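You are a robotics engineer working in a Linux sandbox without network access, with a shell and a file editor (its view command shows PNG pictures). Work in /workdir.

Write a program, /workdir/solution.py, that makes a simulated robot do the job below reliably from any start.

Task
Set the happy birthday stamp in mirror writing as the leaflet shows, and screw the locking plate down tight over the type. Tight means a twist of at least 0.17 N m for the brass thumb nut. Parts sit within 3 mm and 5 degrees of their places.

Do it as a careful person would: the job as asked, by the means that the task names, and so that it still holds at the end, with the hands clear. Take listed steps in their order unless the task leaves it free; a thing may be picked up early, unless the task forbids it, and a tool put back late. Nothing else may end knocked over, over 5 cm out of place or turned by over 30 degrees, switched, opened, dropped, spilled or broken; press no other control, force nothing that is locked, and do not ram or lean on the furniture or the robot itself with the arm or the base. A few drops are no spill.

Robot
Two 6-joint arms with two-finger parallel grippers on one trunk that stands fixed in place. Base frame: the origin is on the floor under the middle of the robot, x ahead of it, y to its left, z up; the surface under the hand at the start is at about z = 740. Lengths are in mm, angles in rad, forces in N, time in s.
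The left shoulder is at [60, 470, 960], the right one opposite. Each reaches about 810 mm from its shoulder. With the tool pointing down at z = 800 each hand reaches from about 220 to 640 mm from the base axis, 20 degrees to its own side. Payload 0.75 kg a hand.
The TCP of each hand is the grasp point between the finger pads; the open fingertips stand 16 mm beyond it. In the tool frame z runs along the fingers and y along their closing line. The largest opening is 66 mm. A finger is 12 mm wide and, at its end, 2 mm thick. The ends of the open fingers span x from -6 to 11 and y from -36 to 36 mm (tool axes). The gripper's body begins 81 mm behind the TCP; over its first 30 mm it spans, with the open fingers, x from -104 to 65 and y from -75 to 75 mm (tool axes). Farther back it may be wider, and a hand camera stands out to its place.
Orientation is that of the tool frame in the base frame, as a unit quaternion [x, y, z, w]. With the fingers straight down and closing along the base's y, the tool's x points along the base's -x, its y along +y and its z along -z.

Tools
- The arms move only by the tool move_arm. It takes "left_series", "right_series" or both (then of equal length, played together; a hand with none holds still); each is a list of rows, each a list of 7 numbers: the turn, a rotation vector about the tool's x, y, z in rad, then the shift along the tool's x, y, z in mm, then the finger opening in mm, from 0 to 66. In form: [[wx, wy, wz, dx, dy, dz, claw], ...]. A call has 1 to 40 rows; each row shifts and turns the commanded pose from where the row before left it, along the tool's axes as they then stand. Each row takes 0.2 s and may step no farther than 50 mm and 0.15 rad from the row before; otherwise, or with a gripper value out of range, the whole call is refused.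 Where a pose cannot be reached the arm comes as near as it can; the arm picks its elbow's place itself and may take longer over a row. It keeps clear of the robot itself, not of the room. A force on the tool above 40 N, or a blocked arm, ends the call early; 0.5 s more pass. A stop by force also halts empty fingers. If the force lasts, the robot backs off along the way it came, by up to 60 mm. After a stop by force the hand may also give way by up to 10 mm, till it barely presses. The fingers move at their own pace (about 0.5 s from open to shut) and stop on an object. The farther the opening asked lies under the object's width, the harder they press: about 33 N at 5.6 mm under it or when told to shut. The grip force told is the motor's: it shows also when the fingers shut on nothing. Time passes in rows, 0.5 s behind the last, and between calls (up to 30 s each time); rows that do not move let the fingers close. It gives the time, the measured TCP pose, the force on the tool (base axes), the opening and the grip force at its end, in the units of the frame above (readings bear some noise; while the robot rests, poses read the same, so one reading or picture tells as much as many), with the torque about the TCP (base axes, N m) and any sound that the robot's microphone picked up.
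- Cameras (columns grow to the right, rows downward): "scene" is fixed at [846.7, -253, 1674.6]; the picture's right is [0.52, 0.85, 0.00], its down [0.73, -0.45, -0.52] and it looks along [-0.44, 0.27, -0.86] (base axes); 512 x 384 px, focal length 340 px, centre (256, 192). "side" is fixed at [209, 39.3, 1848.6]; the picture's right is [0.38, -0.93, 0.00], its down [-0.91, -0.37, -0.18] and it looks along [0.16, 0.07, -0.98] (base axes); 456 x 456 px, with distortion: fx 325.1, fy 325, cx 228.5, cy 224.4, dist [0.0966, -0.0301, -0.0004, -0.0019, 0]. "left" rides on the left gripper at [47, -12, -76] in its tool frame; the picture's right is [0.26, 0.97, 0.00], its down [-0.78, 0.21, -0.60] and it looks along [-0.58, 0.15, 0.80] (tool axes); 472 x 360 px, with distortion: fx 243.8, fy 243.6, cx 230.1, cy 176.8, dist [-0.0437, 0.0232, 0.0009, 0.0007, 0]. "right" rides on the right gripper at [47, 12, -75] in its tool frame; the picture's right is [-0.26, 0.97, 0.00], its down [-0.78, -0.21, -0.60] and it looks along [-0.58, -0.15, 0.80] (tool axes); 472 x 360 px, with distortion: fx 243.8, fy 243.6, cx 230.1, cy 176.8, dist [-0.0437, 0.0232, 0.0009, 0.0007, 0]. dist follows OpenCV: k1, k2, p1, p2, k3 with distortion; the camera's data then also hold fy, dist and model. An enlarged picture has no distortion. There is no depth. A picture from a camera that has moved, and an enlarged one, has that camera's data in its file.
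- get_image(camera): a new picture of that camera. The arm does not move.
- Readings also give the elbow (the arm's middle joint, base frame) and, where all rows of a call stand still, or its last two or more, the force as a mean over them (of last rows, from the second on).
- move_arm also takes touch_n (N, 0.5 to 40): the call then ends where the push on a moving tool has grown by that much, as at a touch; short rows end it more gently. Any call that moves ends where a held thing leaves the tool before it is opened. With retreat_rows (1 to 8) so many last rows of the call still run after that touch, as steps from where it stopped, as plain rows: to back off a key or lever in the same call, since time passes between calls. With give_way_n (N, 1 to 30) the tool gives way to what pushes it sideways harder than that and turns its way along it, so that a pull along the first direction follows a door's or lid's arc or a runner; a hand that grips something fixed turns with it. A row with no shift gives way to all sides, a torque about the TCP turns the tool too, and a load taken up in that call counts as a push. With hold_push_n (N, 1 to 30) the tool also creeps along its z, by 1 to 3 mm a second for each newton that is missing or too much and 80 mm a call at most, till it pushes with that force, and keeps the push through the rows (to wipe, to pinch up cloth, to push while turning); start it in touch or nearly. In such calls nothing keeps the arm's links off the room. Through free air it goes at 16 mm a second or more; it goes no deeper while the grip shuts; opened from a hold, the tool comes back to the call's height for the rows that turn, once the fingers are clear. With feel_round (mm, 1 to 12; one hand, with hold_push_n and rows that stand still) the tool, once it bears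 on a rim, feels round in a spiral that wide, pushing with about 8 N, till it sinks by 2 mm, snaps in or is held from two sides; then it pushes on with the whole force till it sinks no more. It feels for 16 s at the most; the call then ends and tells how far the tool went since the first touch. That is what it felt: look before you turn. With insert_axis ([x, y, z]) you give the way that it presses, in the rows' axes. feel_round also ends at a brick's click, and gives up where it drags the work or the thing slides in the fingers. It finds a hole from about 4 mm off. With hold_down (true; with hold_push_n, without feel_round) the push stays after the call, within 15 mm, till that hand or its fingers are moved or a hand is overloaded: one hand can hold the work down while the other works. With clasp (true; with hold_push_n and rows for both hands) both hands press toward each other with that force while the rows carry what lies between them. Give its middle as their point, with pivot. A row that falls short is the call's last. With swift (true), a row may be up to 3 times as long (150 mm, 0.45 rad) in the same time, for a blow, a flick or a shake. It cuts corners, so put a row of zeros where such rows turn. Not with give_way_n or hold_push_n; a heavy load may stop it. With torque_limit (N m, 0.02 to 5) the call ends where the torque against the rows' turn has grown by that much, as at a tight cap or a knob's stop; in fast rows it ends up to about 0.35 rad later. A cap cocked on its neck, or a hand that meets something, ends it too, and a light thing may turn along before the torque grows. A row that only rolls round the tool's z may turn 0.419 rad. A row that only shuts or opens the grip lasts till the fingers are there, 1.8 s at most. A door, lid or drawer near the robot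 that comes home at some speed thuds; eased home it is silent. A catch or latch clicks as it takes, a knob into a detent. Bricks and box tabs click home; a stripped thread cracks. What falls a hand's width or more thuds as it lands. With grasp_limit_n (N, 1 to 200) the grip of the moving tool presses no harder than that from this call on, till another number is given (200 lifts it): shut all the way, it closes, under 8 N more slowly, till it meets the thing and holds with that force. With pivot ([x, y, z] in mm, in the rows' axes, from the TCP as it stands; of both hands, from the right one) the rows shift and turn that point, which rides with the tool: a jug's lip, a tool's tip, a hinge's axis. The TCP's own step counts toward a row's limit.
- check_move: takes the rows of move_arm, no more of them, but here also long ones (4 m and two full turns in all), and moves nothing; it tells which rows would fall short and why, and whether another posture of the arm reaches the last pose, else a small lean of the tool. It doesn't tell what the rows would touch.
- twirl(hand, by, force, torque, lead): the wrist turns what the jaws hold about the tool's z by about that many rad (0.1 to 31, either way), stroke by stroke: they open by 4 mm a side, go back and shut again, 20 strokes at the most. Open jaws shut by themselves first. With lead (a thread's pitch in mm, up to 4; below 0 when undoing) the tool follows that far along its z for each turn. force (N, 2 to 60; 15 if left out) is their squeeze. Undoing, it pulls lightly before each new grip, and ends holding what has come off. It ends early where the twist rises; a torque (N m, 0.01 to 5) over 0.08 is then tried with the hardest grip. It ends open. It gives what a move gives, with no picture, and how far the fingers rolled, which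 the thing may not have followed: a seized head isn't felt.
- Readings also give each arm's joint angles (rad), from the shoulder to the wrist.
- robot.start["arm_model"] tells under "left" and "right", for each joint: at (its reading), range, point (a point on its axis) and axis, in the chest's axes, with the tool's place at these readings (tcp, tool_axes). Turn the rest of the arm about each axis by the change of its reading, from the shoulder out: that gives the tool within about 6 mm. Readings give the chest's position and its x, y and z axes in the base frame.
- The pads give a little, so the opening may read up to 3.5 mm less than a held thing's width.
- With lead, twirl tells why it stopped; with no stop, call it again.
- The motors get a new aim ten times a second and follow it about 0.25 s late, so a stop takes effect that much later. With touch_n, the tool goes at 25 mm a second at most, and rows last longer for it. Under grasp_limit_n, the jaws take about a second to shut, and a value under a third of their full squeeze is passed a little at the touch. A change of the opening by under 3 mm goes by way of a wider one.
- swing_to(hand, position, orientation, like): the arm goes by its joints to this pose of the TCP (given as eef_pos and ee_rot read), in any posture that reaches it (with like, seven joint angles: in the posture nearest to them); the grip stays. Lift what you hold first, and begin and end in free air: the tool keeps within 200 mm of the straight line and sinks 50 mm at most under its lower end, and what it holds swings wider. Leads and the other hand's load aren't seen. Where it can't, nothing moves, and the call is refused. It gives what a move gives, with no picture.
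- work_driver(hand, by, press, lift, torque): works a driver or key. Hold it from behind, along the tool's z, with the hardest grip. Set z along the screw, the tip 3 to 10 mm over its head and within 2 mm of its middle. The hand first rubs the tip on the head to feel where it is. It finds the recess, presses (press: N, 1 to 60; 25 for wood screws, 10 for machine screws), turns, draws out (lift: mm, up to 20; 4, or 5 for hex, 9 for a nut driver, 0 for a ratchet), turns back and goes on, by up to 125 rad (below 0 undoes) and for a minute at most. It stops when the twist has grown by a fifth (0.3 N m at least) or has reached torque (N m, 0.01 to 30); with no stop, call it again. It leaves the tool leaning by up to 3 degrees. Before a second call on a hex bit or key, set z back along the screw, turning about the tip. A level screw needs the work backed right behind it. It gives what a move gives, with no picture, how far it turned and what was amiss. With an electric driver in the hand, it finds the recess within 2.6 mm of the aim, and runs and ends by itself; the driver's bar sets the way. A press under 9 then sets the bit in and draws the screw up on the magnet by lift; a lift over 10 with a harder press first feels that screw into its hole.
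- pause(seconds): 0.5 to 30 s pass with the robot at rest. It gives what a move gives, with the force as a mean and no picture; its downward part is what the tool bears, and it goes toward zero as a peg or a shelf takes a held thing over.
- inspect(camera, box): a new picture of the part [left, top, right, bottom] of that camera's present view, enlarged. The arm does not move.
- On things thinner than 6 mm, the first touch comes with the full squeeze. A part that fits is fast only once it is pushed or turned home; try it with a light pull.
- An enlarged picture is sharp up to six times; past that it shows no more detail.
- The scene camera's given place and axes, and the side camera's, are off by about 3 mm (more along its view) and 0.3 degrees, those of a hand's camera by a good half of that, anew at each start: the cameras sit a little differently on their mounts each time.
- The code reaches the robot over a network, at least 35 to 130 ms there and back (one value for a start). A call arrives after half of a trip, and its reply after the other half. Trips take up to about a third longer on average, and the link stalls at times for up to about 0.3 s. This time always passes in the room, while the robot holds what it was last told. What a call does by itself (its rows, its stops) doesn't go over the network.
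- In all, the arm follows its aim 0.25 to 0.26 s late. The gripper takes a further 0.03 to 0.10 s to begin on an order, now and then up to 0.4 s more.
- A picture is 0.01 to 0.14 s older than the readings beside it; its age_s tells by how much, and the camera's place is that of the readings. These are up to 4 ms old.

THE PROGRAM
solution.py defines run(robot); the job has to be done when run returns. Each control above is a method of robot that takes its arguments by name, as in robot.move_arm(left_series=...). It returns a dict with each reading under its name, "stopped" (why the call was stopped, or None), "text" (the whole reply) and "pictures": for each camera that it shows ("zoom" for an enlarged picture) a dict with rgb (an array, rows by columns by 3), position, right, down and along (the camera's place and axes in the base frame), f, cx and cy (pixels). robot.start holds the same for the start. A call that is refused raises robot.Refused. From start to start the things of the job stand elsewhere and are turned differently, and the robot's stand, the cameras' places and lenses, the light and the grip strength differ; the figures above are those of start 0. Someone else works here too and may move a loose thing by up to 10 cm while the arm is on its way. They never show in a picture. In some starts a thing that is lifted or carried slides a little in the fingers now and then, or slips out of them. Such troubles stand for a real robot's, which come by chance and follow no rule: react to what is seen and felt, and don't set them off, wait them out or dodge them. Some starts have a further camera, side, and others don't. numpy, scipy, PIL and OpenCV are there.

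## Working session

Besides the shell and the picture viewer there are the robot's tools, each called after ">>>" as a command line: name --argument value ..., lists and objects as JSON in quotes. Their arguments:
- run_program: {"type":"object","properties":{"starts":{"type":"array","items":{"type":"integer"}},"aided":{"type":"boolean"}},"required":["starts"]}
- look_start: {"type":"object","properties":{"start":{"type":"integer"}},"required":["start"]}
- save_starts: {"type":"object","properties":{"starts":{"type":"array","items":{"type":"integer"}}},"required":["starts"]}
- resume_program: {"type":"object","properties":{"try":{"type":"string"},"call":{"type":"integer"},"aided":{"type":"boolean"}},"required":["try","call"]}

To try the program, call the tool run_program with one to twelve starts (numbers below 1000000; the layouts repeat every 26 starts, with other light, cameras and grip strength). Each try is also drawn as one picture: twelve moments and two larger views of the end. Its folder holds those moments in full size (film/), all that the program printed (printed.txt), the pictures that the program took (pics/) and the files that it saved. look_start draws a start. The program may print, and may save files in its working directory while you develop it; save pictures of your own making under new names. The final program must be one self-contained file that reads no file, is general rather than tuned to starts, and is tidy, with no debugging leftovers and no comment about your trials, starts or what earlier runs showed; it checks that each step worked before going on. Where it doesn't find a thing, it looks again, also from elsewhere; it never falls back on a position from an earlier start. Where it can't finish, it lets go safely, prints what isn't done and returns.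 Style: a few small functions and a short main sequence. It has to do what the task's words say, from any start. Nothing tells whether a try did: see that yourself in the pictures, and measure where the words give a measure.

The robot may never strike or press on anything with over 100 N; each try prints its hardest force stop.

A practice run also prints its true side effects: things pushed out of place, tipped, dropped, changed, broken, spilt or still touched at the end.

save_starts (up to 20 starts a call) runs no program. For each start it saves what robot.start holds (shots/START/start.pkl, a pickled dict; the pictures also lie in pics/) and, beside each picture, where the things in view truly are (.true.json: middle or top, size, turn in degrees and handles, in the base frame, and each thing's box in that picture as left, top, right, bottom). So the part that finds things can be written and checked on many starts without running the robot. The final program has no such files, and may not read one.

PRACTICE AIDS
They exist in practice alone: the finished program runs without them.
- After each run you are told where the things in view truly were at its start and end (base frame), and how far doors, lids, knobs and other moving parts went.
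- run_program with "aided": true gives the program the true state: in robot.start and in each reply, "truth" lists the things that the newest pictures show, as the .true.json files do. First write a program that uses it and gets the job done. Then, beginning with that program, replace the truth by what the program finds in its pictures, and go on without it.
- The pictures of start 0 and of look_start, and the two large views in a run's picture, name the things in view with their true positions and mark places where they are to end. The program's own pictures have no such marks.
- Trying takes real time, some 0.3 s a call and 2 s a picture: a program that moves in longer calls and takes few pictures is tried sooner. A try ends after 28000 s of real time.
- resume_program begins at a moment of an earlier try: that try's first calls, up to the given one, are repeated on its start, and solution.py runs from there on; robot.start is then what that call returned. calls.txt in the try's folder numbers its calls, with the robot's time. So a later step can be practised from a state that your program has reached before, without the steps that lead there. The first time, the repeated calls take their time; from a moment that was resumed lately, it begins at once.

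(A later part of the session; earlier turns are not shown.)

```bash
cd /workdir; cat src/b_vision.py src/e_calib.py; cat lg.sh sh.py tw.py ed.py mk.sh ck.py
```

```text
# ---------------------------------------------------------------- pictures and wire models

TONES = np.array([[0.33, 0.34, 0.33], [1, -1, 0], [0.35, 0.35, -0.7]], "f4")
FINGER = [[(x, y, z) for x, z, inner, outer in part for y in (inner, outer)] for part in (
    [(-4.5, 16.5, 0, 3), (8.3, 15, 0, 3), (26, -47, 6, 21), (-14, -60, 5, 21)],
    [(22, -45, 7, 21), (30, -52, 8, 23), (34, -60, 9, 23), (30, -68, 9, 23), (-14, -68, 8, 23), (-14, -50, 7, 21)])]


def camera_pose(picture):
    axes = np.array([picture[k] for k in ("right", "down", "along")], float).T
    left, _, right = np.linalg.svd(axes)
    return frame(left @ right, picture["position"])


def zoom_box(picture, pose, point, zoom):
    """The part of a camera's picture that shows a point enlarged."""
    size, local = np.array(picture["rgb"].shape[1::-1]), apply(inv(pose), point)
    half = size / np.clip(zoom, 1, 6) / 2
    middle = np.clip([picture["cx"], picture["cy"]] + picture["f"] * local[:2] / local[2], half, size - half)
    return [round(v) for v in np.r_[middle - half, middle + half]]


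def sample(image, pixels, how=cv2.INTER_LINEAR):
    shape = pixels.shape[:-1]
    grid = pixels.reshape(shape[0], -1, 2).astype("f4")
    return cv2.remap(image, grid, None, how).reshape(shape + image.shape[2:])


class View:
    """An undistorted picture, its camera's pose, its gradients and where nothing blocks the sight."""

    def __init__(self, picture, pose):
        self.rgb, self.pose, self.focal = picture["rgb"], pose, picture["f"]
        self.centre = np.array([picture["cx"], picture["cy"]])
        self.size = np.array(self.rgb.shape[1::-1])
        tone = self.rgb.astype("f4") @ TONES.T
        level = cv2.GaussianBlur(tone[..., 0], (0, 0), 3)[..., None] + 12
        self.gx, self.gy = (cv2.Scharr(tone, -1, *d, scale=1 / 32) / level for d in ((1, 0), (0, 1)))
        self.open = np.pad(np.ones(self.size[::-1] - 6, "u1"), 3)
        self.fields, self.blocks = {}, []

    def pixels(self, local):
        return self.centre + self.focal * local[..., :2] / np.maximum(local[..., 2:], 1)

    def project(self, points):
        return self.pixels(apply(inv(self.pose), points))

    def on_level(self, pixel, height):
        ray = self.pose[:3, :3] @ np.r_[(pixel - self.centre) / self.focal, 1]
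        return self.pose[:3, 3] + ray * (height - self.pose[2, 3]) / ray[2]

    def clear(self, pixels):
        return sample(self.open, pixels[:, None], cv2.INTER_NEAREST)[:, 0] > 0

    def hide(self, points, hidden=True):
        cv2.fillConvexPoly(self.open, cv2.convexHull(self.project(points).astype("i4")), int(not hidden))

    def cover(self, shape, pose, margin):
        """Masks a thing."""
        for box in shape.boxes:
            self.hide(apply(pose, corners_of(box + [[-margin], [margin]])))
        self.fields = {}

    def from_above(self, middle, half, scale):
        """The picture redrawn square to the table, round a point, at `scale` pixels a millimetre."""
        size, pose = int(2 * half * scale), frame(np.diag([1.0, -1, -1]), self.pose[:3, 3])
        local = apply(inv(pose), middle)
        focal, centre = scale * local[2], size / 2 - scale * local[:2]
        rays = np.dstack([*np.meshgrid(np.arange(size) - centre[0], np.arange(size) - centre[1]), np.full((size, size), focal)])
        pixels = self.pixels(rays @ pose[:3, :3] @ self.pose[:3, :3])
        view = View({"rgb": sample(self.rgb, pixels), "f": focal, "cx": centre[0], "cy": centre[1]}, pose)
        view.open &= sample(self.open, pixels, cv2.INTER_NEAREST)
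        return view

    def spots(self, scale):
        """Pixels with sharp edges of several directions round them; `scale` is in pixels a millimetre."""
        xx, xy, yy = (self.gx ** 2).sum(2), (self.gx * self.gy).sum(2), (self.gy ** 2).sum(2)
        sharp = np.maximum((xx + yy) ** 0.5 - cv2.GaussianBlur((xx + yy) ** 0.5, (0, 0), 2.5), 0)
        weight = self.open * sharp ** 2 / (sharp ** 2 + 0.012 ** 2) / (xx + yy + 1e-9)
        xx, xy, yy = (cv2.GaussianBlur(weight * t, (0, 0), 6.5 * scale) for t in (xx, xy, yy))
        corner = (xx + yy) / 2 - np.hypot((xx - yy) / 2, xy)
        peaks = np.argwhere((corner == cv2.dilate(corner, np.ones((2 * int(8 * scale) + 1,) * 2))) & (corner > 0.045))
        return peaks[np.argsort(-corner[tuple(peaks.T)]), ::-1]

    def field(self, blur, border):
        """How near each pixel is to an edge of each of twelve directions."""
        if (blur, border) not in self.fields:
            a, b = (self.gx ** 2 - self.gy ** 2).sum(2), 2 * (self.gx * self.gy).sum(2)
            strength, angle = np.hypot(a, b) ** 0.5, np.arctan2(b, a) / 2
            grid = np.dstack(np.meshgrid(*map(np.arange, self.size)))
            step = np.dstack([np.cos(angle), np.sin(angle)])
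            ridge = (strength >= sample(strength, grid + step)) & (strength >= sample(strength, grid - step))
            edge = ridge * self.open * strength ** 2 / (strength ** 2 + 0.02 ** 2)
            block = np.ones((2 * int(blur / 1.5) + 1,) * 2)
            layers = [edge * np.maximum(np.cos(2 * angle - k * np.pi / 6), 0) ** 3 for k in range(12)]
            layers = np.array([cv2.GaussianBlur(cv2.dilate(e.astype("f4"), block), (0, 0), blur / 2) for e in layers])
            self.fields[blur, border] = np.pad(layers - layers.mean(0), ((0,), (border,), (border,)))
        return self.fields[blur, border]


class Shape:
    """Points on a thing's edges, and the boxes that hide them.

    Signed edges are brighter on their left. On a round thing, the upright lines show only as its outline.
    """

    def __init__(self, lines, boxes, step, signed=(), is_round=False):
        points, ways, flags = [], [], []
        for i, (a, b) in enumerate(np.array([*lines, *signed], float)):
            n = max(1, round(norm((b - a) / step)))
            points += list(a + np.outer((np.arange(n) + 0.5) / n, b - a))
            ways += [(b - a) / norm(b - a)] * n
            flags += [i >= len(lines)] * n
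        self.points, self.ways, self.signed = np.array(points), np.array(ways), np.array(flags)
        self.outline = np.flatnonzero(is_round & (self.ways[:, 2] > 0.9))
        self.boxes = np.array(boxes, float) + [[0.12], [-0.12]]
        self.corners = np.concatenate([corners_of(box) for box in boxes])
        self.middle = (self.corners.min(0) + self.corners.max(0)) / 2

    def seen(self, view, pose):
        """The visible points: index, pixel, direction in the picture, place before the camera."""
        relative = inv(view.pose) @ pose
        hidden = np.zeros(len(self.points), bool)
        for place, boxes in [(pose, self.boxes), *view.blocks]:
            points = apply(inv(place) @ pose, self.points)
            cuts = (boxes[:, :, None] - points) / (apply(inv(place), view.pose[:3, 3]) - points + 1e-6)
            hidden |= (cuts.max(1).min(-1) > np.maximum(cuts.min(1).max(-1), 0)).any(0)
        outward = self.points[self.outline, :2]
        sight = inv(relative)[:2, 3] - outward
        hidden[self.outline] |= abs((sight * outward).sum(1)) > 0.135 * norm(sight, axis=1) * norm(outward, axis=1)
        local = apply(relative, self.points)
        pixels = view.pixels(local)
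        along = view.pixels(local + 0.1 * self.ways @ relative[:3, :3].T) - pixels
        length = norm(along, axis=1)
        k = np.flatnonzero(~hidden & (local[:, 2] > 20) & (length * local[:, 2] > 0.025 * view.focal))
        return k, pixels[k], along[k] / length[k, None], local[k]


def corners_of(box):
    return np.array(list(itertools.product(*zip(*box))), float)


def box_lines(box):
    corners = corners_of(box)
    return [(corners[i], corners[i | bit]) for i in range(8) for bit in (1, 2, 4) if not i & bit]


def loop(corners):
    return list(zip(corners, [*corners[1:], corners[0]]))


def rectangle(x0, x1, y0, y1, z):
    return loop([(x0, y0, z), (x1, y0, z), (x1, y1, z), (x0, y1, z)])


def circle(radius, z, x=0, n=16):
    return [(x + radius * np.cos(a), radius * np.sin(a), z) for a in np.arange(n) * 2 * np.pi / n]


def nearest_edges(view, pixels, along, reach, signed):
    """For each model point: the normal, the distance along it to a fitting edge, and that edge's quality."""
    normal, steps = along[:, ::-1] * [-1, 1], np.arange(-reach - 1, reach + 1.01, 0.5)
    grid = (pixels[:, None, None] + normal[:, None, None] * steps[:, None, None]
            + along[:, None, None] * np.array([[-2.0], [0], [2]]))
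    gx, gy = (sum(np.moveaxis(sample(g, grid), 2, 0)) / 3 for g in (view.gx, view.gy))
    nx, ny = normal[:, 0, None, None], normal[:, 1, None, None]
    across = gx * nx + gy * ny
    strength = norm(across, axis=2) * ~(signed[:, None] & (across[..., 0] > 0))
    middle = strength[:, 1:-1]
    quality = np.maximum(middle - 2 * norm(gx * ny - gy * nx, axis=2)[:, 1:-1], 0)
    quality = quality / (quality + 0.02) * (middle >= strength[:, :-2]) * (middle > strength[:, 2:])
    quality *= sample(view.open, grid[:, 1:-1, 1], cv2.INTER_NEAREST)
    i, j = np.arange(len(pixels)), np.argmax(quality * np.exp(-0.5 * (steps[1:-1] / (0.6 * reach)) ** 2), 1)
    a, b, c = strength[i, j], strength[i, j + 1], strength[i, j + 2]
    return normal, steps[j + 1] + np.clip(0.25 * (a - c) / np.minimum(a - 2 * b + c, -1e-6), -0.5, 0.5), quality[i, j]


def measure(shape, view, pose, reach):
    k, pixels, along, local = shape.seen(view, pose)
    clear = view.clear(pixels) if len(k) else []
    if not any(clear):
        return np.zeros((0, 6)), np.zeros(0), np.zeros(0), k[:0]
    k, local = k[clear], local[clear]
    normal, gap, quality = nearest_edges(view, pixels[clear], along[clear], reach, shape.signed[k])
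    slope = np.c_[normal, -(normal * local[:, :2]).sum(1) / local[:, 2]] * view.focal / local[:, 2:]
    slope = slope @ view.pose[:3, :3].T @ pose[:3, :3]
    return np.c_[slope, np.cross(shape.points[k], slope)], gap, quality, k


def fit(shape, view, pose, spread=(20, 20, 20, 0.2, 0.2, 0.2), reaches=(6, 4, 3, 2, 2), axes=np.eye(3)):
    """Draws the model onto the picture's edges, free by `spread` along and about `axes`. Gives the fit (0 to 1) and pose."""
    root = np.kron(np.eye(2), axes.T @ pose[:3, :3]) / np.array(spread)[:, None]
    first, prior = pose, root.T @ root
    for reach in reaches:
        slopes, gaps, quality, _ = measure(shape, view, pose, reach)
        pull, step = prior @ untwist(inv(first) @ pose), np.zeros(6)
        for _ in range(3):
            weighted = slopes.T * quality / (1 + ((gaps - slopes @ step) / (0.35 * reach)) ** 2) * 2 / reach ** 2
            step = np.linalg.solve(weighted @ slopes + prior, weighted @ gaps - pull)
        pose = pose @ twist(step)
    hits = quality * np.exp(-0.5 * ((gaps - slopes @ step) / (0.4 * reaches[-1])) ** 2)
    return hits.sum() / max(len(hits), min(len(shape.points) / 8, 90)), pose


def support(shape, view, pose):
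    """The share of a model's edges that the picture shows, with most weight on the side where it shows fewest."""
    k, pixels, along, _ = shape.seen(view, pose)
    if len(k) < 20:
        return 0
    normal, gaps, quality = nearest_edges(view, pixels, along, 2, shape.signed[k])
    outward = normal * np.sign((normal * (pixels - view.project(apply(pose, shape.middle)))).sum(1))[:, None]
    sides = np.maximum(outward @ np.array(circle(1, 0, n=12))[:, :2].T, 0) ** 2
    shares = quality * np.exp(-0.5 * (gaps / 0.8) ** 2) @ sides / (np.where(view.clear(pixels), 1, 0.6) @ sides + 0.01 * len(k))
    return (shares.min() + np.median(shares)) / 2 * (sides.mean(0).min() > 0.03)


def evidence(shape, view, pose):
    """How much the picture speaks for a pose: edges that it shows count for it, missing ones against."""
    _, gaps, quality, _ = measure(shape, view, pose, 2)
    return (quality * np.exp(-0.5 * (gaps / 0.9) ** 2) - 0.3).sum()


def layers(along):
    return np.round(np.arctan2(along[:, 1], along[:, 0]) * 12 / np.pi + 6).astype(int) % 12


def glide(shape, view, poses, length, width, step, keep):
    """Shifts the model at each pose within its plane, lengthwise and sideways, and gives the best distinct poses."""
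    grid = np.mgrid[-length:length + 0.1:step, -width:width + 0.1:step].reshape(2, -1).T
    field, found, kept = view.field(3, 1), [], []
    for pose in poses:
        k, _, along, local = shape.seen(view, pose)
        pixels = view.pixels(local.astype("f4") + (grid @ pose[:3, :2].T @ view.pose[:3, :3]).astype("f4")[:, None])
        column, row = np.moveaxis(np.clip(pixels + 1.5, 0, view.size + 1).astype(int), -1, 0)
        scores = field[layers(along), row, column].sum(1)
        found += [(scores[i], pose @ shift(*grid[i], 0)) for i in np.argsort(-scores)[:40]]
    for _, pose in sorted(found, key=lambda f: -f[0]):
        if len(kept) < keep and all(norm(pose[:3, 3] - other[:3, 3]) > 2.2 * step for other in kept):
            kept.append(pose)
    return kept


def search(shape, view, poses, reach, blur, keep):
    """Slides the model at each pose over the picture, by up to `reach` pixels, and gives the best poses."""
    stride = max(1, int(blur / 1.4))
    reach = stride * int(np.ceil(reach / stride))
    field = view.field(blur, 2 * reach + 1)
    windows = np.lib.stride_tricks.sliding_window_view(field, (2 * reach + 1,) * 2, (1, 2))[..., ::stride, ::stride]
    found = []
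    for pose in poses:
        k, pixels, along, local = shape.seen(view, pose)
        near = ((pixels > -reach) & (pixels < view.size + reach - 1)).all(1)
        if near.sum() < 10:
            continue
        column, row = np.round(pixels[near]).astype(int).T + reach + 1
        scores = windows[layers(along[near]), row, column].sum(0) / len(k)
        middle = local[near].mean(0)
        slide = np.array(np.unravel_index(scores.argmax(), scores.shape))[::-1] * stride - reach
        found.append((scores.max(), shift(*view.pose[:3, :2] @ slide * middle[2] / view.focal) @ pose))
    return [pose for _, pose in sorted(found, key=lambda f: -f[0])[:keep]]


def best(results):
    return max(results, key=lambda result: result[0], default=(0, None))


# ---------------------------------------------------------------- the large things, and calibration on the holder

def fixed_views(robot, point, width):
    """Enlarged pictures of the fixed cameras, about `width` mm wide at the point."""
    views = []
    for name in sorted(set(robot.start["pictures"]) & {"scene", "side"}):
        picture = robot.start["pictures"][name]
        pose = camera_pose(picture)
        zoom = picture["rgb"].shape[0] * norm(pose[:3, 3] - point) / picture["f"] / width
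        views.append(View(robot.inspect(camera=name, box=zoom_box(picture, pose, point, zoom))["pictures"]["zoom"], pose))
    return views


def anywhere(shape, view, middle, yaws, reach, base=np.eye(4)):
    """A large thing up to `reach` mm from `middle`, at one of the yaws: fit and pose."""
    poses = [shift(*middle) @ spin(Z * yaw) @ base for yaw in rad(yaws)]
    half = reach + np.ptp(shape.corners, axis=0).max() / 2
    above = view.from_above(apply(poses[0], shape.middle), half, 230 / half)
    poses = search(shape, above, poses, int(reach * 230 / half), 2.6, 6)
    if shape.signed.any():
        poses = [p @ spin(Z * turn) @ shift(8.4 * k, 0, 0) for p in poses for turn in (0, np.pi) for k in range(-2, 3)]
        poses = search(shape, above, poses, 3, 1.5, 10)
    return best(fit(shape, view, pose, (6, 6, 1.5, 0.01, 0.01, 0.05), (4, 3, 2)) for pose in poses)


def seek(arms, views, name, shape, middle, *where):
    """A large thing's pose in the fixed cameras' views; where these leave doubt, the hands look too."""
    score, pose = best(anywhere(shape, view, middle, *where) for view in views)
    for arm in arms:
        vantage = arm.vantage(middle, 420)
        if score < 0.45 and vantage is not None:
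            arm.follow([arm.solve(vantage)])
            score, pose = best([(score, pose), anywhere(shape, arm.look(middle, 1), middle, *where)])
            arm.go_home()
    say("seek", name, score, pose is None or deg(pose))
    if score < 0.3:
        raise GaveUp(f"the {name} is not to be seen")
    return pose


def level(pose, height):
    return shift(*pose[:2, 3], height) @ spin(Z * heading(pose))


def holder_near(view, guess, rough):
    """The holder where it is expected; `rough` if the arm is not calibrated yet."""
    sight = guess[:3, 3] - view.pose[:3, 3]
    poses = [shift(*sight * k) @ guess @ spin(Z * yaw) for k in ((-0.06, -0.03, 0, 0.03, 0.06) if rough else (0,))
             for yaw in rad(np.arange(-10, 10.1, 1.25) if rough else (-1.5, 0, 1.5))]
    found = best(fit(HOLDER, view, p) for p in search(HOLDER, view, poses, 60 if rough else 16, 3, 6 if rough else 2))
    if found[1] is None or not rough:
        return found
    return best([found] + [fit(HOLDER, view, found[1] @ shift(x, 0, 0)) for x in (-16.8, 16.8)])


def adjust(arms, sightings, guess):
    """Sets the joint offsets and camera mounts that explain all sightings of the holder. Gives its pose and the misfit."""
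    spread = np.r_[np.tile([0.05] * 6 + [1.5] * 3 + [0.004] * 3, 2), 7, 7, 0.015]

    def unpack(x):
        x = x * spread
        for arm, part in zip(arms, x[:24].reshape(2, 12)):
            arm.offset, arm.mount = part[:6], arm.nominal_mount @ twist(part[6:])
            arm.pose = arm.chain(arm.joints + arm.offset)[0]
        return guess @ shift(*x[24:26], 0) @ spin(Z * x[26])

    def misfit(x):
        back = inv(unpack(x))
        return np.concatenate([x, *(untwist(back @ arm.chain(joints + arm.offset)[0] @ arm.mount @ seen)
                                    / [0.8, 0.8, 1.2, 0.015, 0.006, 0.005] for arm, joints, seen in sightings)])

    result = least_squares(misfit, np.zeros(27), loss="soft_l1", f_scale=2, ftol=1e-4)
    STATE["resid"] = result.fun[27:].reshape(-1, 6)
    return unpack(result.x), np.sqrt(np.mean(result.fun[27:] ** 2))


def calibrate(arms, guess):
    """Looks at the holder from several sides with each hand. Gives the holder's pose, or None if the sightings disagree."""
    holder, sightings = guess, []
    for arm in arms:
        count = 0
        for yaw, distance in ((0, 230), (0.3, 180), (1.5, 170), (2.9, 190), (-0.6, 150), (-1.7, 170), (-2.8, 190), (0.8, 240)):
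            middle = apply(holder, Z * RIM)
            pose = arm.vantage(middle, distance, heading(holder) % np.pi - np.pi / 2 + yaw * arm.side)
            if pose is None or count == 6:
                continue
            arm.follow([arm.solve(pose)])
            view = arm.look(middle, distance / 160)
            score, seen = holder_near(view, holder, count < 2)
            note("cal", view, [(HOLDER, seen)], score)
            if score > 0.35:
                sightings.append((arm, arm.joints, inv(view.pose) @ seen))
                (holder, misfit), count = adjust(arms, sightings, guess), count + 1
        arm.go_home()
        if count < 3:
            return None
    return holder if misfit < 1.5 else None
#!/bin/sh
# compact log: lg.sh 029_start0
grep -v "settle\|CHECK" runs/$1/log.txt | sed -E 's/ +/ /g; s/np.float32//; s/(\.[0-9])[0-9]+/\1/g; s/\[ /[/g' | awk '
{ i=index($0,"] "); head=substr($0,1,i); rest=substr($0,i+2);
  if (rest ~ /^held/) { split(rest,a," "); pend=" held " a[2]; if (a[2]<0.5 || rest ~ /\[[^]]*[ \[]-?[2-9][0-9]*\.[0-9]/) pend=" " rest; if (ph!="") print ph; ph=head pend; next }
  if (rest ~ /^holder/) { split(rest,a," "); p=" h " a[2]; if (a[2]<0.4 || rest ~ /\[-?[3-9]\.|\[[^ ]* -?[3-9]\.|\[-?[1-9][0-9]\.|\[[^ ]* -?[1-9][0-9]\./) p=" " rest; if (ph=="") ph=head; ph=ph p; next }
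  if (ph!="" && (rest ~ /^load/ || rest ~ /^nut/)) { print ph " " rest; ph=""; next }
  if (ph!="") { print ph; ph="" }
  print }' | cut -c1-170
import sys,glob; sys.path.insert(0,'/workdir')
from solution import *
from mont import mont
L=pickle.load(open('runs/'+sys.argv[1]+'/data.pkl','rb'))
ims=[]
for i in sys.argv[2:]:
    l=L[int(i)]; im=draw(full(l[1]),[(shp(n),p) for n,p in l[2]],1); cv2.putText(im,f'{i} {l[0]}',(4,16),0,.55,(0,0,255),2); ims.append(im)
mont(ims,'v/a.png',3 if len(ims)<7 else 4,1.3 if len(ims)<7 else 1)
import sys,re,numpy as np
for run in sys.argv[1:]:
    print('==',run); pend=''
    for l in open(f'runs/{run}/log.txt'):
        if 'twists' in l:
            S=[[int(x) for x in re.findall(r'(-?\d+)\(',s)] for s in l.split('twists')[1].split('|')]
            if pend: print(pend)
            pend=l.split()[4][0]+' '+' '.join(f"{int(np.median(s))}/{max(s)}" for s in S if s)+f' n{sum(map(len,S))}'
        elif 'spy' in l:
            v=re.findall(r'-?\d+\.\d*',l.split('spy')[1]); pend+=f"  || {l.split()[4][0]} h{float(v[3]):.1f} tip {float(v[6]):.0f},{float(v[8]):.0f}"
        elif 'TEXT' in l or 'probe' in l: print(l[:200].rstrip())
    print(pend)
def sub(p,a,b,n=1):
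    p='/workdir/src/'+p; s=open(p).read(); assert a in s,(p,a); open(p,'w').write(s.replace(a,b) if n==0 else s.replace(a,b,n))
def cut(p,a,b,new):
    p='/workdir/src/'+p; s=open(p).read(); i=s.index(a); j=s.index(b,i) if b else len(s); open(p,'w').write(s[:i]+new+s[j:])
#!/bin/sh
# mk.sh [run call]: dev build, optionally resuming from a checkpoint
cd /workdir; cat src/*.py dbg.py main.py > solution.py
if [ -n "$1" ]; then python -c "
import pickle,glob;P=pickle.load(open(glob.glob('runs/$1*')[0]+'/points.pkl','rb'));print('RESUME=(%r,%d)'%(P[$2],$2))" >> solution.py; else echo "RESUME=None" >> solution.py; fi
python -c "import solution"
from solution import *
import glob
class R:
    class Refused(Exception): pass
def load(run,n=-1):
    P=pickle.load(open(f'runs/{run}/points.pkl','rb')); k=sorted(P)[n] if n<0 else n
    return thaw(P[k],R(),k)
def log(run): return pickle.load(open(f'runs/{run}/data.pkl','rb'))
```

```bash
cd /workdir; ./lg.sh 032_start8 | cut -c1-200 | head -120
```

```text
[0 t9 c8] seek holder 0.6 [448.6 -23.0 752.6 0.2 1.3 -90.1 ]
[0 t9 c8] seek plate 0.8 [591.3 -15.7 758.6 -0.5 -0.3 90.0]
[0 t9 c8] seek board 0.8 [489.9 -15.8 750.2 -0.0 -0.5 0.0]
[0 t9 c8] seek leaflet 0.8 [675.9 -36.6 751.2 -1.4 -59. -2.2]
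[12 t108 c34] cal [451.9 -20.0 749. 0. 0. -90.3] [0.7 0.5 0.4 0.3 0.4 0.3 ] 12
[36 t214 c83] doubt [695. 163. 753.]
[36 t223 c87] witness 0.1 T131 [691. 165. 759.]
[38 t223 c87] doubt [559. -92. 782.]
[38 t234 c92] witness 0.0 T157 [565. -87. 759.]
[40 t234 c92] survey 20 plate[595, -13, 759]0 H[322, -415, 758]0 nut[474, -410, 744]0 A[499, -294, 769]0 I[338, -297, 768]0 B[329, -142, 757]0 flower[391, -94, 765]1 T[37
[40 t234 c92] plan P [368. 45. 763.] left 3.5 True tilt 19.3 255
[41 t243 c95] hover 0.6 [-1.6 0.4 1.1 0.1 -0.9 -1.1]
[41 t249 c100] held 0.6
[42 t252 c102] held 0.6 h 0.7 load [-0.4 -1.4 46.6 0.0 0.0 0.0]
[43 t255 c104] held 0.7 h 0.7 load [-1.1 -0.6 8.1 -0.1 0.3 0.1]
[44 t259 c106] held 0.6 h 0.7 load [-0.1 -0.2 0.5 0.2 -0.2 -0.2]
[45 t263 c109] h 0.7
[46 t263 c109] SET P 0.7 [-1.1 -0.0 0.6 0.7 1.0 0.6] 0.8 P
[46 t263 c109] plan A [499. -294. 769.] right 2.0 True tilt 10.2 388
[47 t273 c112] hover 0.5 [0.8 0. -1.2 1.1 0.8 -2.0]
[47 t278 c116] held 0.5 [-2.3 -0.9 -2.7 -0.6 -1.0 -0.1 ] 13.7
[48 t286 c118] held 0.4 [-0.2 0.4 -0.6 0.2 -0.1 -0.1] 13.7 holder 0.6 [3.4 0.1 0.5 0.0 0. -0.0] load [-3.2 2.7 47.9 0.9 0.3 0.2]
[49 t289 c120] held 0.3 [0. 0.0 0.1 -0.0 -0.2 -0.1] 13.7 h 0.5 load [0.9 1.9 11.2 0.4 0.3 0.1]
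[50 t293 c122] held 0.4 [0.0 0.1 0.2 0.0 -0.1 -0.0] 13.7 h 0.5 load [-1.0 0.5 -0.3 -0.3 0.0 -0.2]
[51 t297 c125] h 0.5
[52 t297 c125] SET A 0.6 [0.1 0.2 1.7 0.1 0.7 0.5] 0.8 A
[52 t297 c125] plan H [322. -415. 758.] right 1.8 True tilt 9.8 388
[53 t305 c127] hover 0.6 [0.5 0.5 0.2 0.7 0.7 -2.0]
[53 t311 c132] held 0.5
[54 t318 c134] held 0.4 [0.2 0.1 -0.1 0.5 -0.1 -0.0] 13.7 h 0.6 load [2.5 1.6 45.9 0.8 0.0 0.0]
[55 t321 c136] held 0.5 h 0.5 load [2.4 -1.1 8.1 -0.1 -0.3 0.0]
[56 t325 c138] held 0.4 [0.1 0.0 0.1 -0.0 -0.1 -0.0] 13.6 holder 0.5 [-3.0 0.3 0.0 0.3 -0.0 0.3] load [0.2 0.0 1.5 0.4 0.4 -0.0]
[57 t328 c141] h 0.5
[58 t328 c141] SET H 0.6 [0.6 -0.2 1.3 -0.5 0.5 -0.0] 0.8 H
[58 t328 c141] plan flower [391. -94. 765.] right 1.5 True tilt 0.6 397
[59 t333 c143] hover 0.6 [0.3 -2.0 -0.0 0.9 0.2 -0.5]
[59 t341 c149] held 0.4 [0.3 -0.3 0.8 0.3 -0.5 -0.3] 14.2
[60 t345 c151] held 0.4 [0.7 -0.1 0.4 -0.2 -0.5 -0.1] 14.2 h 0.6 load [5.0 1.2 45.2 0.0 -0.6 -0.4]
[61 t348 c153] held 0.4 [-0.0 0.0 -0.0 0.0 -0.5 -0.1] 14.2 h 0.5 load [-0.6 -0.0 9.7 0.1 -0.6 0.3]
[62 t352 c155] held 0.4 [-0.1 0.0 -0.0 0.1 0.1 0.0] 14.1 h 0.5 load [-0.4 0.2 -0.1 0.0 -0.8 0.3]
[63 t356 c158] h 0.5
[64 t356 c158] SET flower 0.6 [-0.0 -0.0 1.2 -0.0 0.1 0.6] 0.8 flower
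[64 t356 c158] plan leaf [329. -57. 762.] right 1.4 True tilt 0.3 397
[65 t362 c160] hover 0.6 [-0.3 1.3 3.5 0.0 1.0 -1.5]
[65 t368 c165] held 0.4 [-0.3 0.1 -1.7 0.7 -0.2 0.1] 13.6
[66 t374 c167] held 0.4 [0.1 0.0 -0.5 0. -0.5 -0.1] 13.6 h 0.6 load [1.2 2.9 46.5 0.5 -0.0 -0.1]
[67 t376 c169] held 0.4 [-0.1 -0.0 0.0 0.1 0.1 -0.0] 13.6 h 0.6 load [2.6 2.3 10.0 0.5 -0.0 0.0]
[68 t381 c171] held 0.4 [-0.0 0.1 0.0 0.0 -0.2 -0.1 ] 13.6 h 0.5 load [-1.0 0.9 -1.6 -0.3 0.3 0.3]
[69 t384 c174] h 0.5
[70 t384 c174] SET leaf 0.6 [-0.2 0.1 1.4 -0.0 0.9 1. ] 0.8 leaf
[70 t384 c174] plan P [621. 286. 766.] left 12.1 False tilt 9.7 387
[71 t394 c177] hover 0.6 [1.2 -0.8 0.7 -0.2 -1.8 -0.3 ]
[71 t401 c182] held 0.5
[72 t401 c182] rest 0 0.1
[72 t407 c184] held 0.6 [-0.1 0.0 0.4 0.1 3.1 0.1] 13.8
[72 t407 c184] rest 0 0.0
[72 t409 c185] put [0.1 -1.9 -0.2 0.0 -0.1 -0.0]
[73 t414 c189] hover 0.7 [0.2 -1.5 -0.3 0.2 0.0 -0.0]
[73 t414 c189] plan P [363. 45. 764.] left 3.8 True tilt 19.9 256
[74 t421 c191] hover 0.6 [-2.1 0.3 -0.4 0.4 -0.3 -0.0]
[74 t426 c195] held 0.5
[75 t431 c197] held 0.6 holder 0.7 [-3.5 1.3 0.5 -0.1 0.0 0.0] load [0.4 -1.5 44.9 0.1 0.0 -0.0]
[76 t433 c199] held 0.5 h 0.6 load [-0.0 0.9 10.8 0.3 -0.0 0.1]
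[77 t438 c201] held 0.5 h 0.6 load [-0.2 0.3 0.4 -0.2 0.1 0.0]
[78 t441 c204] h 0.6
[79 t441 c204] SET P 0.7 [-0.7 0.3 0.5 0.3 0.3 0.7] 0.8 P
[79 t441 c204] plan Y [367. -2. 764.] left 3.7 True tilt 10.3 264
[80 t448 c206] hover 0.6 [-1.7 0.6 -0.3 0.1 -0.2 -0.3]
[80 t454 c211] held 0.6
[81 t460 c213] held 0.6 h 0.7 load [-2.6 2.5 47.0 0.2 -0.3 0.4 ]
[82 t463 c215] held 0.6 h 0.6 load [-0.2 -0.1 10.5 0.2 -0.4 -0.0]
[83 t467 c217] held 0.6 h 0.6 load [0.7 0.5 -0.0 0.2 -0.5 -0.6]
[84 t470 c220] h 0.7
[85 t470 c220] SET Y 0.6 [-0.4 0.4 1.0 0.3 0.5 -0.4] 0.8 Y
[85 t470 c220] plan flower [516. 259. 764.] left 2.2 True tilt 9.7 388
[86 t474 c222] hover 0.7 [0.6 -0.0 -0.0 0.2 0.0 0.7]
[86 t479 c226] held 0.6
[87 t482 c228] held 0.6 h 0.7 load [2.1 1.1 46.8 -0.1 0.0 -0.1]
[88 t485 c230] held 0.6 h 0.6 load [1.7 1.5 7.4 0.0 -0.5 -0.1]
[89 t489 c232] held 0.6 h 0.6 load [-0.9 -0.5 -0.0 -0.3 0.2 -0.5]
[90 t493 c235] h 0.6
[91 t493 c235] SET flower 0.7 [0.1 0.6 0.4 0.4 0.6 0.5] 0.8 flower
[91 t493 c235] plan leaf [359. 90. 764.] left 1.5 True tilt 9.9 264
[92 t498 c237] hover 0.6 [-1.2 0.2 0.5 0.0 -0.5 -0.6]
[92 t505 c242] held 0.6
[93 t510 c244] held 0.6 h 0.6 load [-5.5 -0.2 44.7 -0.3 0.9 0.3]
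[94 t513 c246] held 0.6 h 0.6 load [-1.4 1.3 12.2 0.3 -0.4 -0.0]
[95 t514 c248] held 0.6 h 0.6 load [-1.3 -0.8 9.6 0.1 0.2 0.1]
[96 t519 c250] held 0.6 h 0.7 load [-0.1 -0.3 0.5 0.4 0.2 0.1]
[97 t523 c253] h 0.6
[98 t523 c253] SET leaf 0.7 [-1.0 0.4 1.0 0.2 0.9 0.4] 0.7 leaf
[98 t523 c253] plan T [376. -152. 765.] right 0.3 True tilt 0.6 273
[99 t532 c256] hover 0.6 [-0.4 -3.3 0.9 -0.5 -1.0 -0.7 ]
[99 t537 c260] held 0.3 [-1.0 0.2 -0.5 -0.2 1.2 0.0] 13.6
[100 t541 c262] held 0.4 [-0.0 0.0 -2.8 0.1 -0.1 -0.3] 13.6 h 0.5 load [-1.3 0.5 42.0 0.4 0.1 -0.6]
[101 t544 c264] held 0.4 [-0.3 0.2 0.1 0.0 0.3 -0.1] 13.6 h 0.5 load [0.9 1.9 9.1 0.2 0.5 -0.2 ]
[102 t549 c266] held 0.4 [-0.0 0.0 0.0 0.0 -0.1 0.0] 13.6 h 0.5 load [0.1 0.1 -1.3 -0.1 0.3 0.1]
[103 t552 c269] h 0.6
[104 t552 c269] SET T 0.6 [-0.3 0.5 -0.4 0.7 0.3 0.2] 0.9 T
[104 t552 c269] plan R [466. 233. 763.] left 9.4 False tilt 0.5 51
[105 t565 c272] hover 0.7 [0.3 0.5 3.3 -0.1 0.3 0.0]
[105 t570 c276] held 0.5
[106 t570 c276] rest 0 0.0
[106 t573 c278] held 0.4 [-0.2 0.3 -0.3 -0.1 0.0 0.0] 12.6
[106 t573 c278] rest 0 0.0
[106 t576 c279] put [1.3 1. 1.0 0.1 0.0 -0.3]
[107 t580 c283] hover 0.6 [2.0 0.8 -1.8 0.4 0.1 -0.6]
[107 t580 c283] plan R [363. -5. 763.] right 1.4 True tilt 0.5 397
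[108 t593 c286] hover 0.6 [1. -0.9 2.0 -0.3 0.4 0.0]
[108 t599 c291] held 0.4 [-0.5 -0.1 -1.4 0.0 -0.5 -0.3] 13.6
[109 t602 c293] held 0.4 [-0.2 0.5 -0.9 0.2 -0.5 -0.3 ] 13.6 h 0.5 load [0.9 2.5 43.9 0.1 0.0 0.0]
[110 t605 c295] held 0.4 [0.0 0.0 0.0 0.0 -0.2 -0.1] 13.6 h 0.5 load [0.1 1.2 8.6 0.1 -0.3 -0.5]
[111 t609 c297] held 0.4 [-0.0 0.0 -0.0 0.1 -0.3 -0.0] 13.6 h 0.5 load [-0.8 0.6 -0.7 -0.0 -0.9 0.2]
[112 t613 c300] h 0.5
[113 t613 c300] SET R 0.6 [0.2 0.2 1.4 -0.0 -0.2 0.1] 0.9 R
[113 t613 c300] plan I [338. -297. 768.] right 1.4 True tilt 0.4 275
[114 t616 c302] hover 0.6 [-4.5 3.4 0.0 -0.2 0.5 -0.8]
[114 t623 c307] held 0.4 [1.2 -0.1 -3.1 -0.2 0.2 -0.0] 13.7
[115 t630 c309] held 0.4 [0.2 0.1 -0.3 -0.2 -0.2 -0.2 ] 13.6 holder 0.5 [-3.5 0.4 1.1 0.1 0.1 0.0] load [4.2 0.5 45.7 0.4 0.2 -0.1]
[116 t633 c311] held 0.4 [-0.0 0.1 0.0 0.1 -0.0 -0.0] 13.6 h 0.5 load [1.0 -1.8 9.0 0.1 -0.2 -0.1]
```

```bash
cd /workdir; ./lg.sh 032_start14 | cut -c1-200 | tail -75
```

```text
[250 t1332 c678] witness [637. -44. 759.]
[250 t1332 c678] witness [608. -44. 759.]
[250 t1332 c678] witness [579. -44. 759.]
[250 t1332 c678] witness [550. -44. 759.]
[250 t1332 c678] witness [637. -15. 759.]
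[250 t1332 c678] witness [608. -15. 759.]
[250 t1332 c678] witness [579. -15. 759.]
[250 t1332 c678] witness [550. -15. 759.]
[252 t1372 c683] witness [638. -9. 759.]
[252 t1372 c683] witness [609. -9. 759.]
[252 t1372 c683] witness [580. -9. 759.]
[252 t1372 c683] witness [550. -9. 759.]
[252 t1372 c683] witness [638. 21. 759.]
[252 t1372 c683] witness 0.2 T158 [609. 21. 759.]
[252 t1372 c683] witness 0.2 T158 [580. 21. 759.]
[252 t1372 c683] witness [550. 21. 759.]
[252 t1372 c683] witness [638. 50. 759.]
[252 t1372 c683] witness 0.2 T158 0.2 T159 [609. 50. 759.]
[252 t1372 c683] witness [580. 50. 759.]
[252 t1372 c683] witness [550. 50. 759.]
[252 t1372 c683] witness [638. 79. 759.]
[252 t1372 c683] witness [609. 79. 759.]
[252 t1372 c683] witness 0.1 T162 [580. 79. 759.]
[252 t1372 c683] witness [550. 79. 759.]
[252 t1372 c683] witness [638. 108. 759.]
[252 t1372 c683] witness [609. 108. 759.]
[252 t1372 c683] witness [580. 108. 759.]
[252 t1372 c683] witness [550. 108. 759.]
[254 t1372 c683] look round visit
[255 t1405 c685] look round visit
[256 t1421 c688] look round visit
[257 t1428 c690] look round visit
[258 t1440 c692] look round visit
[259 t1451 c695] look round visit
[260 t1464 c698] look round visit
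[261 t1473 c701] look round visit
[262 t1475 c703] look round visit
[263 t1481 c705] look round visit
[264 t1493 c708] look round visit
[265 t1495 c710] look round visit
[266 t1500 c712] look round visit
[267 t1514 c715] look round visit
[268 t1524 c718] look round visit
[269 t1533 c721] look round visit
[270 t1534 c723] look round visit
[271 t1539 c725] look round visit
[272 t1548 c727] look round visit
[273 t1558 c730] doubt [531. -83. 779.]
[273 t1568 c734] witness 0.1 T159 0.1 T76 [536. -78. 759.]
[275 t1568 c734] look round visit
[276 t1575 c736] look round visit
[277 t1578 c738] look round visit
[278 t1592 c741] doubt [495. 111. 762.]
[278 t1602 c745] witness [496. 111. 759.]
[280 t1602 c745] look round visit
[281 t1612 c748] look round visit
[282 t1627 c751] look round visit
[283 t1631 c753] look round visit
[284 t1645 c756] look round visit
[285 t1654 c758] look round visit
[286 t1666 c760] look round visit
[287 t1674 c763] look round visit
[288 t1683 c766] look round visit
[289 t1692 c769] look round visit
[290 t1694 c771] look round visit
[291 t1702 c773] look round visit
[292 t1715 c776] look round visit
[293 t1719 c778] look round visit
[294 t1724 c780] look round visit
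[295 t1736 c783] look round visit
[296 t1753 c786] look round visit
[297 t1762 c789] look round visit
[298 t1764 c791] look round visit
[299 t1766 c793] look round visit
[300 t1772 c795] GAVEUP no leaf is to be seen
```

```bash
cd /workdir; ./lg.sh 032_start8 | cut -c1-200 | tail -n +136 | grep -v "witness \[" | head -90
```

```text
[127 t694 c343] h 0.5
[128 t694 c343] SET B 0.5 [-0.1 0.1 0.9 -0.5 -0.5 -0.1] 0.9 B
[128 t694 c343] plan None [518. 352. 748.] left 26.5 False tilt 0.2 229
[129 t706 c346] hover 0.5 [-1.6 0.6 0.0 -0.0 3.7 0.0]
[129 t712 c351] held 0.6
[130 t712 c351] rest 0 0.0
[130 t722 c354] held 0.6
[130 t722 c354] rest 0 0.0
[130 t725 c355] put [0.6 -0.6 1.8 0.3 0.0 -0.4]
[131 t730 c359] hover 0.5 [3.9 0.2 1.8 0.4 2.2 -0.5]
[131 t730 c359] plan None [361. 47. 751.] left 16.0 False tilt 62.2 428
[131 t739 c360] resync [8.3 -108.6 3.7 4.8 7.2 0.2]
[132 t739 c362] hover 0.6 [-2.9 0.4 3.9 0.5 -0.4 0.1]
[132 t739 c362] plan H [357. 46. 754.] left 18.3 False tilt 61.8 428
[132 t743 c363] resync [0.1 -104.6 -1.3 5.1 -0.5 -22.6 ]
[133 t743 c365] hover 0.6 [-1.5 -0.7 0.2 -0.6 2.8 -0.4]
[133 t752 c369] missed 0.0
[133 t756 c371] look round visit
[133 t760 c372] resync [-27.1 -69.8 -18.1 62.4 22.4 -16.1]
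[134 t761 c374] plan None [361. 47. 756.] left 15.9 False tilt 60.0 428
[134 t768 c375] resync [4.3 -89.4 9.3 -5.1 -1.5 14.0]
[135 t768 c377] hover 0.6 [2.0 -0.1 3.8 -0.3 0.1 -1.6]
[135 t768 c377] plan H [357. 47. 754.] left 18.1 False tilt 60.1 428
[135 t772 c378] resync [3.7 -89.0 4.2 0.6 3.8 -4.4]
[136 t773 c380] hover 0.6 [0.1 -0.5 1.4 0.0 1.5 -0.5]
[136 t780 c384] missed 0.0
[136 t784 c386] look round visit
[136 t788 c387] resync [-33.4 -82.2 14.0 58.5 2.5 -24.2]
[137 t789 c389] plan None [361. 47. 755.] left 15.8 False tilt 59.8 428
[137 t798 c390] resync [-0.1 -89.2 5.2 0.2 -3.1 0.4 ]
[138 t798 c392] hover 0.6 [1.5 -0.2 5.5 -0.5 -0.0 -1.7]
[138 t798 c392] plan H [356. 47. 754.] left 18.1 False tilt 59.8 428
[138 t802 c393] resync [-1.9 -83.5 0.8 -3.7 0.3 -2.7]
[139 t802 c395] hover 0.6 [-0.4 0.5 -0.3 0.0 1.7 -0.2 ]
[139 t810 c399] missed 0.1
[139 t814 c401] look round visit
[139 t818 c402] resync [-24.2 -59.7 -11.4 49.3 12.7 -18.0]
[140 t819 c404] plan None [362. 46. 756.] left 15.8 False tilt 59.9 428
[140 t826 c405] resync [1.4 -87.4 -1.2 0.5 1.7 1.8]
[141 t826 c407] hover 0.6 [1.9 -0.7 5.2 -0.5 1.6 -1.8]
[141 t826 c407] plan H [357. 47. 754.] left 18.2 False tilt 61.6 428
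[141 t830 c408] resync [-0.2 -95.6 1.9 -3.7 1.0 -6.9]
[142 t831 c410] hover 0.6 [0.9 -0.7 -0.0 0.0 0.2 -0.5]
[142 t839 c414] missed 0.0
[142 t843 c416] look round visit
[142 t847 c417] resync [-35.8 -74.9 -2.2 62.5 10.5 -27.4]
[143 t848 c419] plan None [362. 47. 755.] left 15.8 False tilt 59.9 428
[143 t856 c420] resync [1.7 -88.2 1.3 -1.0 -1.3 4.0]
[144 t856 c422] hover 0.6 [1.4 -0.6 3.5 -0.6 0.2 -1.8]
[144 t856 c422] plan H [358. 47. 753.] left 18.1 False tilt 60.2 428
[144 t861 c423] resync [2.4 -84.1 -2.2 3.6 1.3 -6.5]
[145 t861 c425] hover 0.6 [0.0 0.1 2.5 -0.0 -0.1 -0.3]
[145 t869 c429] missed 0.1
[145 t872 c431] look round visit
[145 t877 c432] resync [-27.0 -70.3 -1.1 53.7 6.5 -24.0]
[146 t878 c434] plan None [362. 47. 756.] left 15.9 False tilt 60.0 428
[146 t887 c435] resync [2.7 -78.8 -8.6 1.4 2.5 -0.6]
[147 t887 c437] hover 0.6 [2.5 -1.3 4.2 -0.4 1.7 -2.0]
[147 t887 c437] plan H [357. 48. 753.] left 18.3 False tilt 61.7 428
[147 t891 c438] resync [0.0 -101.2 5.5 -1.7 1.0 -4.2]
[148 t892 c440] hover 0.6 [-0.7 1. 0.2 0.4 0.0 0.0]
[148 t900 c444] missed 0.0
[148 t904 c446] look round visit
[148 t908 c447] resync [-39.1 -83.2 3.9 62.8 14.3 -27.4]
[149 t908 c449] plan None [361. 47. 755.] left 15.8 False tilt 59.7 428
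[149 t917 c450] resync [2.1 -86.4 4.5 -6.8 0.5 12.2]
[150 t917 c452] hover 0.6 [2.0 -0.7 2.8 -0.8 0.3 -1.6]
[150 t917 c452] GAVEUP the H could not be taken
[150 t926 c455] resync [-110.5 5.2 -0.4 89.8 1.9 -126.1]
```

```bash
cd /workdir; ./lg.sh 032_start14 | cut -c1-200 | grep -n "survey\|SET\|plan" | head -60
```

```text
9:[38 t221 c89] survey 20 plate[591, -11, 759]0 T[421, -398, 761]0 None[400, -383, 752]98 Y[629, -186, 764]1 B[599, -270, 767]1 Y[497, -222, 766]0 H[503, -302, 767]1 nut[42
10:[38 t221 c89] plan P [379. -105. 761.] right 3.9 True tilt 19.9 378
17:[44 t250 c104] SET P 0.6 [-0.3 0.3 -0.2 -0.1 0.1 -0.2] 0.9 P
18:[44 t250 c104] plan A [303. 29. 756.] right 2.0 True tilt 9.7 387
25:[50 t274 c120] SET A 0.6 [0.1 0.2 1.4 -0.6 0.2 -0.0] 0.8 A
26:[50 t274 c120] plan H [503. -302. 767.] right 1.5 True tilt 9.4 387
33:[56 t300 c135] SET H 0.6 [0.0 0.0 0.1 -0.7 -0.0 -0.0] 0.8 H
34:[56 t300 c135] plan flower [376. 9. 765.] right 1.8 True tilt 9.9 265
41:[62 t320 c150] SET flower 0.6 [0.8 0.2 1.6 -0.1 0.1 -0.1] 0.8 flower
42:[62 t320 c150] plan leaf [385. -53. 768.] right 1.4 True tilt 0.6 275
49:[68 t346 c166] SET leaf 0.6 [-0.4 0.1 1.6 -0.3 -0.1 -0.7] 0.8 leaf
50:[68 t346 c166] plan P [445. 299. 765.] left 7.3 True tilt 10.2 407
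57:[74 t374 c182] SET P 0.6 [-0. -0.4 0.3 -0.6 -0.2 0.0] 0.9 P
58:[74 t374 c182] plan Y [497. -222. 766.] right 11.0 False tilt 0.4 51
66:[77 t402 c196] plan Y [360. 0. 765.] left 3.0 True tilt 9.6 264
73:[83 t433 c213] SET Y 0.6 [-0.2 0.4 0.5 0.0 0.1 -0.2 ] 0.9 Y
74:[83 t433 c213] plan flower [531. 401. 755.] left 1.7 True tilt 9.7 387
81:[89 t458 c229] SET flower 0.6 [-1.1 -0. 1.0 0.4 0.4 -0.2] 0.8 flower
82:[89 t458 c229] plan leaf [396. 397. 757.] left 1.8 True tilt 9.9 265
89:[95 t490 c245] SET leaf 0.6 [-0.2 0.5 0.4 0.2 0.2 0.7] 0.7 leaf
90:[95 t490 c245] plan T [421. -398. 761.] right 2.6 True tilt 10.3 389
97:[101 t521 c261] SET T 0.6 [0.4 -0.2 0.6 -0.2 -0.3 1.3 ] 0.9 T
98:[101 t521 c261] plan R [344. 159. 767.] left 9.4 False tilt 0.1 51
106:[104 t553 c275] plan R [359. -2. 766.] right 1.4 True tilt 8.7 387
113:[110 t588 c293] SET R 0.6 [0.7 -0.3 1.4 0.1 -0.0 0.1] 0.9 R
114:[110 t588 c293] plan None [400. -383. 752.] right 17.1 False tilt 38.3 35
122:[113 t616 c306] plan None [356. -2. 765.] right 8.0 False tilt 2.1 51
125:[114 t622 c309] plan I [364. -3. 764.] right 1.4 True tilt 1.0 397
132:[120 t649 c324] SET I 0.6 [0.4 -0.3 1.7 -0.3 0.2 0.9] 0.9 I
133:[120 t649 c324] plan B [599. -270. 767.] right 1.4 True tilt 9.7 387
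140:[126 t675 c341] SET B 0.6 [0.5 -0.0 1.2 -0.3 0.2 0.6] 0.9 B
141:[126 t675 c341] plan H [611. 281. 765.] left 2.4 True tilt 9.7 265
148:[132 t706 c358] SET H 0.6 [-0.7 0.3 1.5 0.6 0.0 0.3 ] 0.9 H
149:[132 t706 c358] plan D [592. 342. 758.] left 1.9 True tilt 10.0 265
156:[138 t736 c373] SET D 0.6 [-0.6 0.0 0.3 0.0 -0.0 0.0] 0.9 D
157:[138 t736 c373] plan A [359. 246. 766.] left 1.9 True tilt 0.1 274
164:[144 t759 c388] SET A 0.6 [-0.2 0.4 0.7 -0.4 0.5 0.4] 0.7 A
165:[144 t759 c388] plan Y [629. -186. 764.] right 13.4 True tilt 20.2 383
173:[151 t791 c407] SET Y 0.6 [0.0 -0.0 0.5 -0.4 0.3 1.3 ] 0.9 Y
175:[152 t801 c410] SET P 0.7 [-0.5 -0.4 2.7 0.8 -0.8 0.3] 0.9 P
176:[152 t801 c410] SET P 0.6 [-0.3 -0.5 2.3 0.7 -0.5 0.1] 0.9 P
177:[152 t801 c410] SET Y 0.6 [0.2 -0.1 1.1 0.7 -0.3 -0.2] 0.9 Y
178:[152 t801 c410] SET flower 0.6 [0.0 -0.1 0.0 0.4 -0.1 -0.5] 0.8 flower
179:[152 t801 c410] SET leaf 0.7 [0.1 -0.3 0.7 0.5 -0.3 0.0] 0.8 leaf
180:[152 t801 c410] SET H 0.6 [-0.0 0.2 1.4 0.2 -0.5 0.3] 0.9 H
181:[152 t801 c410] SET D 0.7 [-0.3 0.0 1.5 0.5 -0.4 -0.1] 0.9 D
182:[152 t801 c410] SET A 0.7 [-0.5 0.0 1.9 0.1 0.7 0.5] 0.9 A
183:[152 t801 c410] SET Y 0.6 [0.5 -0.1 0.5 -0.0 -1.3 0.2] 0.9 Y
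185:[153 t814 c413] SET A 0.6 [0.2 -0.1 1.5 0.6 -0.1 0.1] 0.9 A
186:[153 t814 c413] SET H 0.6 [1.3 -0.3 1.9 0.5 -2. 0.2] 0.9 H
187:[153 t814 c413] SET flower 0.7 [-0.0 -0.2 1.2 0.4 0.5 0.8] 0.8 flower
188:[153 t814 c413] SET leaf 0.7 [-0.0 -0.2 0.8 0.4 -0.2 0.1] 0.8 leaf
189:[153 t814 c413] SET T 0.6 [0.9 0.3 2.8 0.1 -0.1 0.2] 0.9 T
190:[153 t814 c413] SET R 0.6 [0.4 0.2 1.7 -0.0 0.1 0.1] 0.9 R
191:[153 t814 c413] SET I 0.6 [0.2 0.3 1.3 -0.1 0.0 -0.1] 0.9 I
192:[153 t814 c413] SET B 0.6 [-0.1 -0.0 -0.5 -1.2 -0.1 0.0] 0.9 B
193:[153 t814 c413] plan plate [591. -11. 759.] right 24.0 False tilt 23.2 303
197:[155 t835 c424] plan plate [572. -27. 759.] right 6.1 True tilt 34.5 24
306:[233 t1138 c632] SET P 0.7 [-0.8 -0.2 2.7 0.6 -0.6 -0.0] 0.9 P
307:[233 t1138 c632] SET P 0.6 [-0.5 -0.2 2. 0.5 -0.2 0.1] 0.9 P
```

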